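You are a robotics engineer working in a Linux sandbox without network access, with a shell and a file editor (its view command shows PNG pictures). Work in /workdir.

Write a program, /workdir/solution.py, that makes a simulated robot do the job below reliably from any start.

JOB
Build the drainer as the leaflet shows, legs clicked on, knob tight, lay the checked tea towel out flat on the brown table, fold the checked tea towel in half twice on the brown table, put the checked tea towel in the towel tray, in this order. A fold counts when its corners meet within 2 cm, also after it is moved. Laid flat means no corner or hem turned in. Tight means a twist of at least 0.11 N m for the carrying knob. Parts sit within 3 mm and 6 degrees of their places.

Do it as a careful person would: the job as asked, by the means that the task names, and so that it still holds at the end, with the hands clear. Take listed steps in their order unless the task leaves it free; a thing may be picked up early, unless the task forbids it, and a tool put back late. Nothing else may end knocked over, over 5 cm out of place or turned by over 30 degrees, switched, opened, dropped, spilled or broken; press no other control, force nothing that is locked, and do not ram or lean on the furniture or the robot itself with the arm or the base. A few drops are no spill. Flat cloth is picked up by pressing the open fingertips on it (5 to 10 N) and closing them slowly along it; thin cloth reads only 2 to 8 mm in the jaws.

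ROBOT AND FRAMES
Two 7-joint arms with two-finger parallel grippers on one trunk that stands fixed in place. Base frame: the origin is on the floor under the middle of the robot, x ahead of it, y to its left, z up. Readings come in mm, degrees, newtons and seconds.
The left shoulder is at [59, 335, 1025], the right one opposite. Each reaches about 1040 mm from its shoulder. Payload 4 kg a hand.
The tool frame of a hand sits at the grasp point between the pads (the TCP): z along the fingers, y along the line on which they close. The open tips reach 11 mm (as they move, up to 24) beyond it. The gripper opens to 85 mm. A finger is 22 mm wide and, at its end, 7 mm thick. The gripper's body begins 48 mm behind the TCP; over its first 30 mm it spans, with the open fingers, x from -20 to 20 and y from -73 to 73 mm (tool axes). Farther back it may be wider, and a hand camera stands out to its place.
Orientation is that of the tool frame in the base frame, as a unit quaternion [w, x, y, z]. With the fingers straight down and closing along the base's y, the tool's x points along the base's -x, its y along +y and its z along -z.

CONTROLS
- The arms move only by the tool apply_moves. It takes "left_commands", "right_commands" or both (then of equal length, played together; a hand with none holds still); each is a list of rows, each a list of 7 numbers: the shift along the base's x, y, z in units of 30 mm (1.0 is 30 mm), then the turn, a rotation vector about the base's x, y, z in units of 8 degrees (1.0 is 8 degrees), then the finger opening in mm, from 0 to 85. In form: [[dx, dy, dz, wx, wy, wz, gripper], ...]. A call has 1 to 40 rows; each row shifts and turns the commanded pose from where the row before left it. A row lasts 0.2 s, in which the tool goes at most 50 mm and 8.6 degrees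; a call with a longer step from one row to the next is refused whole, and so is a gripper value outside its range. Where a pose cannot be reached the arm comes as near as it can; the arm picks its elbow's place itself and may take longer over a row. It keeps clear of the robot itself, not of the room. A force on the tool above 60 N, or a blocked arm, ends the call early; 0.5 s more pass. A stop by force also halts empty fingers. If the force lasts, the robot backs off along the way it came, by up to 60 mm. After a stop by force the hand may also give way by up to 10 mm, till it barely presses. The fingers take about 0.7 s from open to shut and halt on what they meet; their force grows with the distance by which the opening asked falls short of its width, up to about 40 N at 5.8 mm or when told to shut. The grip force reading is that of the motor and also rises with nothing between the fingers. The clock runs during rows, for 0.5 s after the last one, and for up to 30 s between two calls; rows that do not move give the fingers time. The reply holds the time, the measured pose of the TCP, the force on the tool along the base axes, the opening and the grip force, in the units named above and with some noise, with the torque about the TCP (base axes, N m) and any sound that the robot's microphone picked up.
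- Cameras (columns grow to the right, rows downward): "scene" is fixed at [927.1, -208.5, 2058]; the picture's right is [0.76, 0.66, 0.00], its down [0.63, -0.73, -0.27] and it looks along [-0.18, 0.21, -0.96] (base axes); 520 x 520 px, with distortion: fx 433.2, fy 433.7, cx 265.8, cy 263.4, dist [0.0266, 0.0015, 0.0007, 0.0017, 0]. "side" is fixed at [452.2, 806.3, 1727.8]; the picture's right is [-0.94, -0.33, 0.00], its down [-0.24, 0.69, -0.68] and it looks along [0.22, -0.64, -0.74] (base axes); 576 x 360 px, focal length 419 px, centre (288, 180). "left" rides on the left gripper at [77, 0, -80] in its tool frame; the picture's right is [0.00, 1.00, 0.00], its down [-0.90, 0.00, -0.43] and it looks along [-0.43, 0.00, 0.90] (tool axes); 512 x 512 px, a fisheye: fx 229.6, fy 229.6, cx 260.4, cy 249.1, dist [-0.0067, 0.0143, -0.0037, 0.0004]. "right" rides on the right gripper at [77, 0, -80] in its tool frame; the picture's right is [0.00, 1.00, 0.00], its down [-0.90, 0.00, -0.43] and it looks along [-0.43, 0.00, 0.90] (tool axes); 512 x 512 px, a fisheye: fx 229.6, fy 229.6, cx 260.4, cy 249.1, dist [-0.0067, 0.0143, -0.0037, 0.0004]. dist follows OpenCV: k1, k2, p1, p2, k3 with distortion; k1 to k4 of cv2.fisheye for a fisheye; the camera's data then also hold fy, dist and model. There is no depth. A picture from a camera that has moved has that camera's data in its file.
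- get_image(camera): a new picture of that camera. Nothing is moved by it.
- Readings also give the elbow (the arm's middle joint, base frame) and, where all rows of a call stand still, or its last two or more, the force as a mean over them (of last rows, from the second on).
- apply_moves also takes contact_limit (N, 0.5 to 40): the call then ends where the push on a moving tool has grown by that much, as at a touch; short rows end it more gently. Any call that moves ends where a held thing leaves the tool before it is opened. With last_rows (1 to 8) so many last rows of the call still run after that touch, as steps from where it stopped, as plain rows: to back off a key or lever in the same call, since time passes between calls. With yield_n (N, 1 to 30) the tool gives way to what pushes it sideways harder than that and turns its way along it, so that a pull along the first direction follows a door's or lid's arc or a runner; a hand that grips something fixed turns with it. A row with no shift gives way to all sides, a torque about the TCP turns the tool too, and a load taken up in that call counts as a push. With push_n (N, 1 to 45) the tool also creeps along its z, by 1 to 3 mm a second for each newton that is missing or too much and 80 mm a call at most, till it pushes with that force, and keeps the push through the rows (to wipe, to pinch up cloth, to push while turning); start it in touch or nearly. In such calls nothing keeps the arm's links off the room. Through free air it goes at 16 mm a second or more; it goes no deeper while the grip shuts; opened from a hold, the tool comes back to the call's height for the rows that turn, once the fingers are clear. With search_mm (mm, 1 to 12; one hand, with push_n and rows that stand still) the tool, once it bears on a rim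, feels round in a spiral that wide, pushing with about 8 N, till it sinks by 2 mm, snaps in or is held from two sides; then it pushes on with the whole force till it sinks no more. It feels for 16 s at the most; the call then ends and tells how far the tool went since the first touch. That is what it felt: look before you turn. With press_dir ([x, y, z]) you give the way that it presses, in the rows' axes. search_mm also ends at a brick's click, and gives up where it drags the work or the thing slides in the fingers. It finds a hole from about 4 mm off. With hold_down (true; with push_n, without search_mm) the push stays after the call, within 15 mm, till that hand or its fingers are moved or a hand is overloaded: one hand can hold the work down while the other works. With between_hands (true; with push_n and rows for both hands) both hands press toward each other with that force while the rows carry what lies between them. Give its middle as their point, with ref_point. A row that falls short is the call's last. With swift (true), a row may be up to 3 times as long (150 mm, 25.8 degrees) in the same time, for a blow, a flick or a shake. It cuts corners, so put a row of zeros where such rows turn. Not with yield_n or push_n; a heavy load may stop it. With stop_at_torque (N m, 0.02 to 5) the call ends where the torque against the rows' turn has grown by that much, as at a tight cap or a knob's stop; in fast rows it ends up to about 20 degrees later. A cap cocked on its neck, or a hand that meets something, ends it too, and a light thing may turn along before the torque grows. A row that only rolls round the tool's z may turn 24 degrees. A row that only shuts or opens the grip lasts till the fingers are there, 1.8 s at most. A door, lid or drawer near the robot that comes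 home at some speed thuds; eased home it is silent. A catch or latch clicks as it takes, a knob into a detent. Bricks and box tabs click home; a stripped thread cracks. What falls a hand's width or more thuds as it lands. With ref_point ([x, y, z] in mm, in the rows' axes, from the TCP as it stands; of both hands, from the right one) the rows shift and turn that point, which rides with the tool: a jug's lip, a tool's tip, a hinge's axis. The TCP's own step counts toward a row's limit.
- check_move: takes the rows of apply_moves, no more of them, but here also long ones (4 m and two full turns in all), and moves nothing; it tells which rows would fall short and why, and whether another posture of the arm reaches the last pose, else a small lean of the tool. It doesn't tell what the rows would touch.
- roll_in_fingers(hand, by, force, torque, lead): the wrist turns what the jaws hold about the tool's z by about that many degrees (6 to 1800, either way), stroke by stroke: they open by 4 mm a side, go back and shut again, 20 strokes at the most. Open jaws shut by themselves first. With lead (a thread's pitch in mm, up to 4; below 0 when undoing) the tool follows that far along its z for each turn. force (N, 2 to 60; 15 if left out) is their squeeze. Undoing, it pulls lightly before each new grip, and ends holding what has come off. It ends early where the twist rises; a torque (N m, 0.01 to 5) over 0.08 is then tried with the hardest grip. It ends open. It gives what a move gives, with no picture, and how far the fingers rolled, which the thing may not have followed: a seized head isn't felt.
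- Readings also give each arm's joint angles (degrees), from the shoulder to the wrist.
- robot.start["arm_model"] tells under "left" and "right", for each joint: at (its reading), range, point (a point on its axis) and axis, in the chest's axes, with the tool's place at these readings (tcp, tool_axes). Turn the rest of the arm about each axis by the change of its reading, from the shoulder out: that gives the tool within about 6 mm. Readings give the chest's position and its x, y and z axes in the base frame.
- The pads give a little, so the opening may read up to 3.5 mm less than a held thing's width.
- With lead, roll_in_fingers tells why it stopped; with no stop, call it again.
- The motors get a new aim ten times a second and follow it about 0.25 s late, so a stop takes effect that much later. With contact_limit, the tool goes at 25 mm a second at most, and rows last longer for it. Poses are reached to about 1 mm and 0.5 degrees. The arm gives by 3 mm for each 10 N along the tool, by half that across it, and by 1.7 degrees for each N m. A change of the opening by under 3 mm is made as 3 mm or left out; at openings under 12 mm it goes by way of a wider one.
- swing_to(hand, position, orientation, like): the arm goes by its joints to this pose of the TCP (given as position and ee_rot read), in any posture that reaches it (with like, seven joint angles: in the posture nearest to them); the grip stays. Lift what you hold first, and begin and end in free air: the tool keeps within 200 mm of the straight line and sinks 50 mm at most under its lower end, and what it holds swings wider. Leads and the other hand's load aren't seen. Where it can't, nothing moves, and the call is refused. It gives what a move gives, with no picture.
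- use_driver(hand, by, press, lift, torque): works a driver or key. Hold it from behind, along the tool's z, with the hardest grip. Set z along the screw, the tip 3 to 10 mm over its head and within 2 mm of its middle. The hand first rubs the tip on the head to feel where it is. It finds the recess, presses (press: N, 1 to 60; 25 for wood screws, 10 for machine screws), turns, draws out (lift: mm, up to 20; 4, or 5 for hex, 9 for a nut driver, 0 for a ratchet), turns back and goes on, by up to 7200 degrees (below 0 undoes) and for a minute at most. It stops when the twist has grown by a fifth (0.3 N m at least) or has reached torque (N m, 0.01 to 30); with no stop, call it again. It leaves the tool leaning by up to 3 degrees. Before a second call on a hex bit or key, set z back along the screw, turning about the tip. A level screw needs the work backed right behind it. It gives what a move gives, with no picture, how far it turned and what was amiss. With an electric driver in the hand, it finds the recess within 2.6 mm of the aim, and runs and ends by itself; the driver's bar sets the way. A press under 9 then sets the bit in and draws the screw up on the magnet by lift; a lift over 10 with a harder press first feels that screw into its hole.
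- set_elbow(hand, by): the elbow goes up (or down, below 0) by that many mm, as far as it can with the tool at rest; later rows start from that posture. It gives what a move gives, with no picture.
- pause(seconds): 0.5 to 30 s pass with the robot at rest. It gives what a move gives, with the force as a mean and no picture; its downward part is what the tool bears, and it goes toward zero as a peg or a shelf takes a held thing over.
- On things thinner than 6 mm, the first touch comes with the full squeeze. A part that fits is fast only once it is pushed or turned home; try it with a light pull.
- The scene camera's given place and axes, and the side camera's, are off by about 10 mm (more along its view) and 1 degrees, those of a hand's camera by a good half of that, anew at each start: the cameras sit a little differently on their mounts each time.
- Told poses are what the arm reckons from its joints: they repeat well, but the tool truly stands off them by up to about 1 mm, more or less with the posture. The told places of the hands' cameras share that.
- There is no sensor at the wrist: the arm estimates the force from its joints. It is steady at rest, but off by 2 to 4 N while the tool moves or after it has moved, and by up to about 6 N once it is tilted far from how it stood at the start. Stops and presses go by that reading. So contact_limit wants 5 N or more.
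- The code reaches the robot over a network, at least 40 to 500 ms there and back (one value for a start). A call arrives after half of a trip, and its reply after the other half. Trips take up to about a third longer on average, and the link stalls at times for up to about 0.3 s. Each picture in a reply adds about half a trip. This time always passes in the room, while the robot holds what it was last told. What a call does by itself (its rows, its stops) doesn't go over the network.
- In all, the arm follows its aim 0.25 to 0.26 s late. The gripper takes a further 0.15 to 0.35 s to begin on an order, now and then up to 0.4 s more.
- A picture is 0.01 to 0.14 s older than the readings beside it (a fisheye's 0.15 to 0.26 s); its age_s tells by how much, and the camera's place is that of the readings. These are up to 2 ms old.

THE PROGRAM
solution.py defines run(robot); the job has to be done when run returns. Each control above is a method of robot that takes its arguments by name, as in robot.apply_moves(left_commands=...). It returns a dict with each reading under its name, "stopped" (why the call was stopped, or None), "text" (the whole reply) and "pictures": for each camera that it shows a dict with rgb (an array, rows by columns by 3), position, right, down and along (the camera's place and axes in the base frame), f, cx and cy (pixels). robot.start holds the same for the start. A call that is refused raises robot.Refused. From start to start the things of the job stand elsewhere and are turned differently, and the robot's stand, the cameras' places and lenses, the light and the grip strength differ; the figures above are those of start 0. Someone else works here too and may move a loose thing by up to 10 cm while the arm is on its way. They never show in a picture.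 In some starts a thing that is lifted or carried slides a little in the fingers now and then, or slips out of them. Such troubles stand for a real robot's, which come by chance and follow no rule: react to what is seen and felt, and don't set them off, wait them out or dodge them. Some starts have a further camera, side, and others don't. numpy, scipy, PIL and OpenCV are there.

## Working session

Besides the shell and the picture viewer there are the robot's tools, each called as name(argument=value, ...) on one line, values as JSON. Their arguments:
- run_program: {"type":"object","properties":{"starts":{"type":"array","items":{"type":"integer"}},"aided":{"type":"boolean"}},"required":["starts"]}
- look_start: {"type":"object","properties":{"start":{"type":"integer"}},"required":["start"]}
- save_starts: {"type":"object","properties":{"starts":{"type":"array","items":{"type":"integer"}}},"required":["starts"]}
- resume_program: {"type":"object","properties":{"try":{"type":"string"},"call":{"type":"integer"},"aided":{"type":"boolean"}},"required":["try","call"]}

Start 0 reads:
time: 0.0
left_position: [505.2, 201.5, 1043.5]
left_ee_rot: [0.001, -0.001, 1.0, -0.001]
left_contact_force: [0.0, 0.0, 0.0]
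left_ft_torque: [0.0, 0.0, 0.0]
left_width: 85.2
left_finger_force: 0.1
left_joint angles: [-5.7, 25.3, -34.1, 79.0, 14.0, 79.8, 151.7]
left_elbow: [234.9, 354.0, 1407.0]
right_position: [431.3, -159.4, 1079.9]
right_ee_rot: [0.001, -0.001, 1.0, 0.0]
right_contact_force: [0.0, 0.0, 0.0]
right_ft_torque: [0.0, 0.0, 0.0]
right_width: 85.2
right_finger_force: 0.0
right_joint angles: [-7.4, 18.4, -44.6, 83.7, 12.9, 83.1, 142.8]
right_elbow: [186.0, -354.0, 1425.9]
chest position: [-0.0, 0.0, 1024.9]
chest axes: [[1.0, 0.0, 0.0], [0.0, 1.0, 0.0], [0.0, 0.0, 1.0]]
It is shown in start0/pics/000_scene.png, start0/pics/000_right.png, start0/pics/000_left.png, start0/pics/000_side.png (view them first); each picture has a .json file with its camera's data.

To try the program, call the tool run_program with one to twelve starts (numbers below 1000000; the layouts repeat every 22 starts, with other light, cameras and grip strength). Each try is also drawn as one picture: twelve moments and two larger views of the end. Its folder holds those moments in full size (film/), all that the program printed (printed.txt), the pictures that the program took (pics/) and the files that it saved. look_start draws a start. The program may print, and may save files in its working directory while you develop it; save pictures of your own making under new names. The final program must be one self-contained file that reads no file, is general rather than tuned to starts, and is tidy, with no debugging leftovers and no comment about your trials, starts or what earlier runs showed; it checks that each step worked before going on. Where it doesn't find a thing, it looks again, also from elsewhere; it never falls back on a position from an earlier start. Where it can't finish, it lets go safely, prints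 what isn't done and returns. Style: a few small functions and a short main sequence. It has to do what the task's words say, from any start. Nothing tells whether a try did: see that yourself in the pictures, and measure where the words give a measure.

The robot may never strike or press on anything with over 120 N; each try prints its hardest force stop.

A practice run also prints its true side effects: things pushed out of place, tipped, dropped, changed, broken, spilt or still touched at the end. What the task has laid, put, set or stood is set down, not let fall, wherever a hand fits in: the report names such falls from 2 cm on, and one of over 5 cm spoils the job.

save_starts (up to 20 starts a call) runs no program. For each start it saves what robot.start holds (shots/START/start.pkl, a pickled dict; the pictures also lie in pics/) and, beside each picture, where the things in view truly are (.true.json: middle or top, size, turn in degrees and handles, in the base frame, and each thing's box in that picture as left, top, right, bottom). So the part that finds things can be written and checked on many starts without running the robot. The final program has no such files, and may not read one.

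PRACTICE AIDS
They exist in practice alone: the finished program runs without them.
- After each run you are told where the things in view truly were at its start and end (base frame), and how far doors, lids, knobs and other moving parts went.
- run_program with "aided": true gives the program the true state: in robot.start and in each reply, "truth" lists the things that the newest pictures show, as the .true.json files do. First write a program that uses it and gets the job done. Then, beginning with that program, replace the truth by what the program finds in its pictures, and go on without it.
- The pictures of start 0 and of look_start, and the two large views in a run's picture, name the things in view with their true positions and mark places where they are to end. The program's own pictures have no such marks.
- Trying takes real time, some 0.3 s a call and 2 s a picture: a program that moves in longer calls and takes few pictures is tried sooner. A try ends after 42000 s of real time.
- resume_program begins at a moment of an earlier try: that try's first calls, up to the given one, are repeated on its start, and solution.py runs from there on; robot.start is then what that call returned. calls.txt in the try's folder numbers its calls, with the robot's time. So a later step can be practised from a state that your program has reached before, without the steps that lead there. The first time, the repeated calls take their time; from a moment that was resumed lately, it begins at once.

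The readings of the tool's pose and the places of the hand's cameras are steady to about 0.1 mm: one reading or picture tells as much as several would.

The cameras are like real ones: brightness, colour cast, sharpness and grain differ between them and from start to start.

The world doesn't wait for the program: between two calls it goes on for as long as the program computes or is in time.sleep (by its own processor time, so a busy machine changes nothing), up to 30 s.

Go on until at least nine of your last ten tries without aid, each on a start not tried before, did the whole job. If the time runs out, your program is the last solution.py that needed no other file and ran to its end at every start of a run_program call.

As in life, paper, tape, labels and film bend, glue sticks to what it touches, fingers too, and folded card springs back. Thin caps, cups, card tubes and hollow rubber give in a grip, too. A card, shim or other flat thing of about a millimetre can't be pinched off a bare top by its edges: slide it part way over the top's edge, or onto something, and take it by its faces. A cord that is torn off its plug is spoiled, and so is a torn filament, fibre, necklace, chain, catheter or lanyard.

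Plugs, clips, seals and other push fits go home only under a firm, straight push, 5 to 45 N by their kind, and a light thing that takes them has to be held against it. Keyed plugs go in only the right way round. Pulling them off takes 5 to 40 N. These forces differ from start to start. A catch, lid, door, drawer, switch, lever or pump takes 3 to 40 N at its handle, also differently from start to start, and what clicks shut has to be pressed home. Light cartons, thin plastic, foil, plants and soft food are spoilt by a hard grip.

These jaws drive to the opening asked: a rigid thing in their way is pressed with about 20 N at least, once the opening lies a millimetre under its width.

```bash
cd /workdir; ls -laR . | head -60; nproc; free -g; python3 -c "import sys,numpy,scipy,cv2;print(sys.version,numpy.__version__,scipy.__version__,cv2.__version__)"; pip list 2>/dev/null
```

```text
.:
total 16
drwxr-xr-x  4 agent agent 4096 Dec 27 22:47 .
drwxr-xr-x 22 root  root  4096 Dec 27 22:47 ..
drwxr-xr-x  2 agent agent 4096 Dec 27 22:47 pics
drwxr-xr-x  3 agent agent 4096 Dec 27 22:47 start0

./pics:
total 8
drwxr-xr-x 2 agent agent 4096 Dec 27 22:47 .
drwxr-xr-x 4 agent agent 4096 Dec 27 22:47 ..

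./start0:
total 12
drwxr-xr-x 3 agent agent 4096 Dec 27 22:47 .
drwxr-xr-x 4 agent agent 4096 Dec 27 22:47 ..
drwxr-xr-x 2 agent agent 4096 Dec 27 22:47 pics

./start0/pics:
total 1572
drwxr-xr-x 2 agent agent   4096 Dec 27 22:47 .
drwxr-xr-x 3 agent agent   4096 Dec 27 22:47 ..
-rw-r--r-- 1 agent agent    272 Jan  1  1970 000_left.json
-rw-r--r-- 1 agent agent 366112 Jan  1  1970 000_left.png
-rw-r--r-- 1 agent agent    273 Jan  1  1970 000_right.json
-rw-r--r-- 1 agent agent 413469 Jan  1  1970 000_right.png
-rw-r--r-- 1 agent agent    271 Jan  1  1970 000_scene.json
-rw-r--r-- 1 agent agent 461518 Jan  1  1970 000_scene.png
-rw-r--r-- 1 agent agent    195 Jan  1  1970 000_side.json
-rw-r--r-- 1 agent agent 337503 Jan  1  1970 000_side.png
2
               total        used        free      shared  buff/cache   available
Mem:               3           0           3           0           0           3
Swap:              0           0           0
3.13.15 (main, Aug  5 2026, 12:25:43) [GCC 15.3.0] 2.3.5 1.16.1 4.12.0
```

View /workdir/start0/pics/000_scene.png

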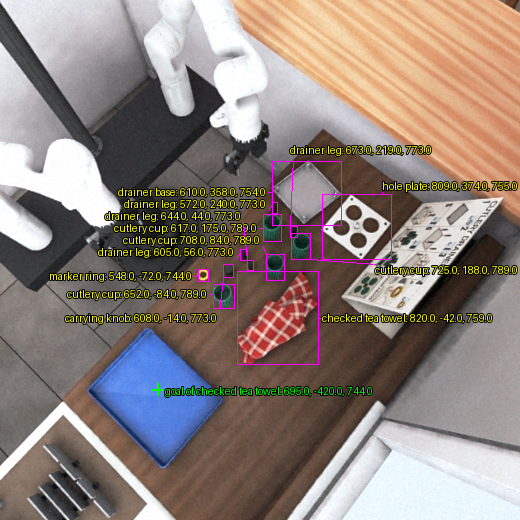

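View /workdir/start0/pics/000_right.png

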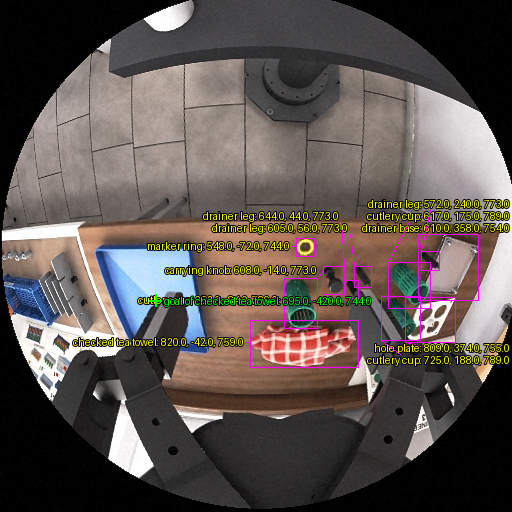

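View /workdir/start0/pics/000_left.png

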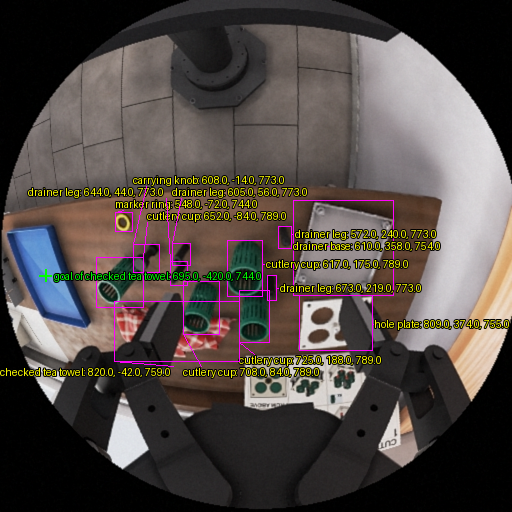

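View /workdir/start0/pics/000_side.png

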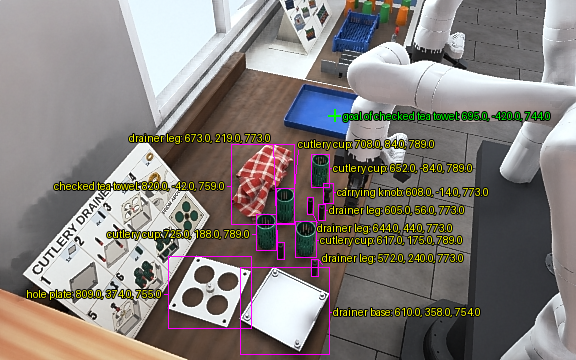

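save_starts(starts=[0,1,2,3,4,5,6,7,8,9,10])

```text
shots/0: start.pkl, pics/000_scene.true.json, pics/000_right.true.json, pics/000_left.true.json, pics/000_side.true.json
shots/1: start.pkl, pics/000_scene.true.json, pics/000_right.true.json, pics/000_left.true.json, pics/000_side.true.json
shots/2: start.pkl, pics/000_scene.true.json, pics/000_right.true.json, pics/000_left.true.json, pics/000_side.true.json
shots/3: start.pkl, pics/000_scene.true.json, pics/000_right.true.json, pics/000_left.true.json, pics/000_side.true.json
shots/4: start.pkl, pics/000_scene.true.json, pics/000_right.true.json, pics/000_left.true.json, pics/000_side.true.json
shots/5: start.pkl, pics/000_scene.true.json, pics/000_right.true.json, pics/000_left.true.json, pics/000_side.true.json
shots/6: start.pkl, pics/000_scene.true.json, pics/000_right.true.json, pics/000_left.true.json, pics/000_side.true.json
shots/7: start.pkl, pics/000_scene.true.json, pics/000_right.true.json, pics/000_left.true.json, pics/000_side.true.json
shots/8: start.pkl, pics/000_scene.true.json, pics/000_right.true.json, pics/000_left.true.json, pics/000_side.true.json
shots/9: start.pkl, pics/000_scene.true.json, pics/000_right.true.json, pics/000_left.true.json, pics/000_side.true.json
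shots/10: start.pkl, pics/000_scene.true.json, pics/000_right.true.json, pics/000_left.true.json, pics/000_side.true.json
```

```bash
cd /workdir; cat start0/pics/*.json; ls -R shots | head -40
```

```text
{"position": [428.9, 201.8, 1123.2], "right": [-0.0007, 1.0, -0.0017], "down": [0.9031, 0.0014, 0.4294], "along": [0.4294, -0.0012, -0.9031], "f": 229.6, "cx": 260.4, "cy": 249.1, "fy": 229.6, "dist": [-0.0067, 0.0143, -0.0037, 0.0004], "model": "fisheye", "age_s": 0.211}{"position": [354.7, -159.9, 1159.6], "right": [-0.0009, 1.0, -0.0009], "down": [0.9027, 0.0012, 0.4302], "along": [0.4302, -0.0004, -0.9027], "f": 229.6, "cx": 260.4, "cy": 249.1, "fy": 229.6, "dist": [-0.0067, 0.0143, -0.0037, 0.0004], "model": "fisheye", "age_s": 0.191}{"position": [927.1, -208.5, 2058.0], "right": [0.7556, 0.6551, 0.0], "down": [0.63, -0.7267, -0.2738], "along": [-0.1793, 0.2069, -0.9618], "f": 433.2, "cx": 265.8, "cy": 263.4, "fy": 433.7, "dist": [0.0266, 0.0015, 0.0007, 0.0017, 0], "model": "radial", "age_s": 0.097}{"position": [452.2, 806.3, 1727.8], "right": [-0.945, -0.3271, 0.0], "down": [-0.2405, 0.6948, -0.6778], "along": [0.2217, -0.6406, -0.7352], "f": 419.0, "cx": 288.0, "cy": 180.0, "age_s": 0.06}shots:
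0
1
10
2
3
4
5
6
7
8
9

shots/0:
pics
start.pkl

shots/0/pics:
000_left.json
000_left.png
000_left.true.json
000_right.json
000_right.png
000_right.true.json
000_scene.json
000_scene.png
000_scene.true.json
000_side.json
000_side.png
000_side.true.json

shots/1:
pics
start.pkl

shots/1/pics:
000_left.json
000_left.png
000_left.true.json
000_right.json
```

```bash
cd /workdir; cat shots/0/pics/000_scene.true.json; echo; python3 -c "
import pickle,pprint
d=pickle.load(open('shots/0/start.pkl','rb'))
for k,v in d.items():
    if k=='pictures':
        for c,p in v.items(): print(c,{a:(b if a!='rgb' else b.shape) for a,b in p.items()})
    else: print(k,':',v)
"
```

```text
{"time_s": 0.0, "things": [{"name": "drainer base", "centre": [610.0, 358.0, 754.0], "size": [164.0, 164.0, 28.0], "yaw": -99.0, "tilt": 0, "foot_top_z": [740.0, 768.0], "box": [272, 161, 341, 225]}, {"name": "hole plate", "centre": [809.0, 374.0, 755.0], "size": [160.0, 160.0, 31.0], "yaw": -88.0, "tilt": 0, "foot_top_z": [740.0, 771.0], "box": [322, 194, 391, 259]}, {"name": "cutlery cup", "centre": [725.0, 188.0, 789.0], "size": [52.0, 52.0, 98.0], "yaw": -90.0, "tilt": 0, "foot_top_z": [740.0, 838.0], "box": [291, 233, 310, 259]}, {"name": "cutlery cup", "centre": [617.0, 175.0, 789.0], "size": [52.0, 52.0, 98.0], "yaw": -103.0, "tilt": 0, "foot_top_z": [740.0, 838.0], "box": [263, 214, 281, 241]}, {"name": "cutlery cup", "centre": [708.0, 84.0, 789.0], "size": [52.0, 52.0, 98.0], "yaw": -92.0, "tilt": 0, "foot_top_z": [740.0, 838.0], "box": [266, 254, 284, 280]}, {"name": "cutlery cup", "centre": [652.0, -84.0, 789.0], "size": [52.0, 52.0, 98.0], "yaw": -70.0, "tilt": 0, "foot_top_z": [740.0, 838.0], "box": [213, 284, 234, 308]}, {"name": "marker ring", "centre": [548.0, -72.0, 744.0], "size": [34.0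, 34.0, 9.0], "yaw": -97.0, "tilt": 0, "foot_top_z": [740.0, 749.0], "box": [198, 269, 208, 281]}, {"name": "drainer leg", "centre": [673.0, 219.0, 773.0], "size": [16.0, 16.0, 66.0], "yaw": -83.0, "tilt": 0, "foot_top_z": [740.0, 806.0], "box": [290, 226, 297, 237]}, {"name": "drainer leg", "centre": [605.0, 56.0, 773.0], "size": [16.0, 16.0, 66.0], "yaw": -85.0, "tilt": 0, "foot_top_z": [740.0, 806.0], "box": [240, 249, 247, 260]}, {"name": "drainer leg", "centre": [572.0, 240.0, 773.0], "size": [16.0, 16.0, 66.0], "yaw": -87.0, "tilt": 0, "foot_top_z": [740.0, 806.0], "box": [272, 202, 277, 213]}, {"name": "drainer leg", "centre": [644.0, 44.0, 773.0], "size": [16.0, 16.0, 66.0], "yaw": -126.0, "tilt": 0, "foot_top_z": [740.0, 806.0], "box": [247, 260, 253, 270]}, {"name": "carrying knob", "centre": [608.0, -14.0, 773.0], "size": [28.0, 28.0, 66.0], "yaw": -75.0, "tilt": 0, "foot_top_z": [740.0, 806.0], "box": [223, 264, 233, 277]}, {"name": "checked tea towel", "centre": [820.0, -42.0, 759.0], "corners": [[782.0, 147.0, 746.0], [770.0, -156.0, 769.0], [840.0, -179.0, 753.0], [877.0, 93.0, 745.0]], "top_z": 797.0, "own_corners": [[788.0, -34.0, 741.0], [814.0, -189.0, 741.0], [760.0, 1.0, 767.0], [782.0, 147.0, 746.0]], "lies_open": 0.17, "box": [237, 271, 318, 364]}, {"name": "brown table", "top": [810.0, -10.0, 740.0], "size": [1190.0, 620.0], "yaw": -90.0}, {"name": "towel tray", "top": [695.0, -420.0, 744.0], "size": [234.0, 304.0], "yaw": -90.0}]}
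stopped : None
text : time: 0.0
left_position: [505.2, 201.5, 1043.5]
left_ee_rot: [0.001, -0.001, 1.0, -0.001]
left_contact_force: [0.0, 0.0, 0.0]
left_ft_torque: [0.0, 0.0, 0.0]
left_width: 85.2
left_finger_force: 0.1
left_joint angles: [-5.7, 25.3, -34.1, 79.0, 14.0, 79.8, 151.7]
left_elbow: [234.9, 354.0, 1407.0]
right_position: [431.3, -159.4, 1079.9]
right_ee_rot: [0.001, -0.001, 1.0, 0.0]
right_contact_force: [0.0, 0.0, 0.0]
right_ft_torque: [0.0, 0.0, 0.0]
right_width: 85.2
right_finger_force: 0.0
right_joint angles: [-7.4, 18.4, -44.6, 83.7, 12.9, 83.1, 142.8]
right_elbow: [186.0, -354.0, 1425.9]
chest position: [-0.0, 0.0, 1024.9]
chest axes: [[1.0, 0.0, 0.0], [0.0, 1.0, 0.0], [0.0, 0.0, 1.0]]
time : 0.0
left_position : [505.2, 201.5, 1043.5]
left_ee_rot : [0.001, -0.001, 1.0, -0.001]
left_contact_force : [0.0, 0.0, 0.0]
left_ft_torque : [0.0, 0.0, 0.0]
left_width : 85.2
left_finger_force : 0.1
left_joint angles : [-5.7, 25.3, -34.1, 79.0, 14.0, 79.8, 151.7]
left_elbow : [234.9, 354.0, 1407.0]
right_position : [431.3, -159.4, 1079.9]
right_ee_rot : [0.001, -0.001, 1.0, 0.0]
right_contact_force : [0.0, 0.0, 0.0]
right_ft_torque : [0.0, 0.0, 0.0]
right_width : 85.2
right_finger_force : 0.0
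right_joint angles : [-7.4, 18.4, -44.6, 83.7, 12.9, 83.1, 142.8]
right_elbow : [186.0, -354.0, 1425.9]
chest position : [-0.0, 0.0, 1024.9]
chest axes : [[1.0, 0.0, 0.0], [0.0, 1.0, 0.0], [0.0, 0.0, 1.0]]
scene {'position': array([ 927.1, -208.5, 2058. ]), 'right': array([0.7556, 0.6551, 0.    ]), 'down': array([ 0.63  , -0.7267, -0.2738]), 'along': array([-0.1793,  0.2069, -0.9618]), 'f': 433.2, 'cx': 265.8, 'cy': 263.4, 'fy': 433.7, 'dist': array([0.0266, 0.0015, 0.0007, 0.0017, 0.    ]), 'model': 'radial', 'age_s': 0.097, 'rgb': (520, 520, 3)}
right {'position': array([ 354.7, -159.9, 1159.6]), 'right': array([-9.e-04,  1.e+00, -9.e-04]), 'down': array([0.9027, 0.0012, 0.4302]), 'along': array([ 4.302e-01, -4.000e-04, -9.027e-01]), 'f': 229.6, 'cx': 260.4, 'cy': 249.1, 'fy': 229.6, 'dist': array([-0.0067,  0.0143, -0.0037,  0.0004]), 'model': 'fisheye', 'age_s': 0.191, 'rgb': (512, 512, 3)}
left {'position': array([ 428.9,  201.8, 1123.2]), 'right': array([-7.0e-04,  1.0e+00, -1.7e-03]), 'down': array([0.9031, 0.0014, 0.4294]), 'along': array([ 0.4294, -0.0012, -0.9031]), 'f': 229.6, 'cx': 260.4, 'cy': 249.1, 'fy': 229.6, 'dist': array([-0.0067,  0.0143, -0.0037,  0.0004]), 'model': 'fisheye', 'age_s': 0.211, 'rgb': (512, 512, 3)}
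side {'position': array([ 452.2,  806.3, 1727.8]), 'right': array([-0.945 , -0.3271,  0.    ]), 'down': array([-0.2405,  0.6948, -0.6778]), 'along': array([ 0.2217, -0.6406, -0.7352]), 'f': 419.0, 'cx': 288.0, 'cy': 180.0, 'age_s': 0.06, 'rgb': (360, 576, 3)}
arm_model : {'left': {'at': [-5.73, 25.3, -34.06, 79.01, 14.02, 79.81, 151.74], 'range': [[-175.0, 175.0], [-126.0, 126.0], [-175.0, 175.0], [2.0, 145.0], [-175.0, 175.0], [-117.0, 117.0], [-175.0, 175.0]], 'point': [[60.0, 330.0, -128.4], [59.5, 335.3, 0.0], [148.3, 350.7, 190.2], [235.1, 354.1, 381.9], [413.2, 251.5, 346.9], [505.0, 202.0, 328.3], [505.1, 201.6, 160.9]], 'axis': [[0.0, 0.0, -1.0], [-0.0998, 0.995, 0.0], [0.4253, 0.0427, 0.9041], [0.4211, 0.8749, -0.2394], [0.8675, -0.4655, -0.1753], [0.4727, 0.8812, -0.0008], [0.001, -0.0015, -1.0]], 'slides': [False, False, False, False, False, False, False], 'tcp': [505.3, 201.4, 18.8], 'tool_axes': [[-1.0, -0.0009, -0.001], [-0.0009, 1.0, -0.0015], [0.001, -0.0015, -1.0]]}, 'right': {'at': [-7.38, 18.38, -44.55, 83.71, 12.95, 83.12, 142.81], 'range': [[-175.0, 175.0], [-126.0, 126.0], [-175.0, 175.0], [2.0, 145.0], [-175.0, 175.0], [-117.0, 117.0], [-175.0, 175.0]], 'point': [[60.0, -330.0, -128.4], [59.3, -335.3, 0.0], [124.3, -350.2, 199.7], [186.4, -353.6, 400.7], [347.5, -223.3, 377.3], [431.2, -159.6, 364.6], [431.3, -159.5, 197.2]], 'axis': [[0.0, 0.0, 1.0], [0.1284, 0.9917, 0.0], [-0.3127, 0.0405, -0.949], [-0.5688, 0.7922, 0.2212], [-0.7904, -0.6009, 0.1193], [-0.6053, 0.796, -0.0013], [-0.0013, 0.0007, 1.0]], 'slides': [False, False, False, False, False, False, False], 'tcp': [431.5, -159.6, 55.1], 'tool_axes': [[-1.0, -0.0011, -0.0013], [-0.0011, 1.0, -0.0007], [0.0013, -0.0007, -1.0]]}}
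```

save_starts(starts=[11,12,13,14,15,16,17,18,19,20,21])

```text
shots/11: start.pkl, pics/000_scene.true.json, pics/000_right.true.json, pics/000_left.true.json, pics/000_side.true.json
shots/12: start.pkl, pics/000_scene.true.json, pics/000_right.true.json, pics/000_left.true.json, pics/000_side.true.json
shots/13: start.pkl, pics/000_scene.true.json, pics/000_right.true.json, pics/000_left.true.json, pics/000_side.true.json
shots/14: start.pkl, pics/000_scene.true.json, pics/000_right.true.json, pics/000_left.true.json, pics/000_side.true.json
shots/15: start.pkl, pics/000_scene.true.json, pics/000_right.true.json, pics/000_left.true.json, pics/000_side.true.json
shots/16: start.pkl, pics/000_scene.true.json, pics/000_right.true.json, pics/000_left.true.json, pics/000_side.true.json
shots/17: start.pkl, pics/000_scene.true.json, pics/000_right.true.json, pics/000_left.true.json, pics/000_side.true.json
shots/18: start.pkl, pics/000_scene.true.json, pics/000_right.true.json, pics/000_left.true.json, pics/000_side.true.json
shots/19: start.pkl, pics/000_scene.true.json, pics/000_right.true.json, pics/000_left.true.json, pics/000_side.true.json
shots/20: start.pkl, pics/000_scene.true.json, pics/000_right.true.json, pics/000_left.true.json, pics/000_side.true.json
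shots/21: start.pkl, pics/000_scene.true.json, pics/000_right.true.json, pics/000_left.true.json, pics/000_side.true.json
```

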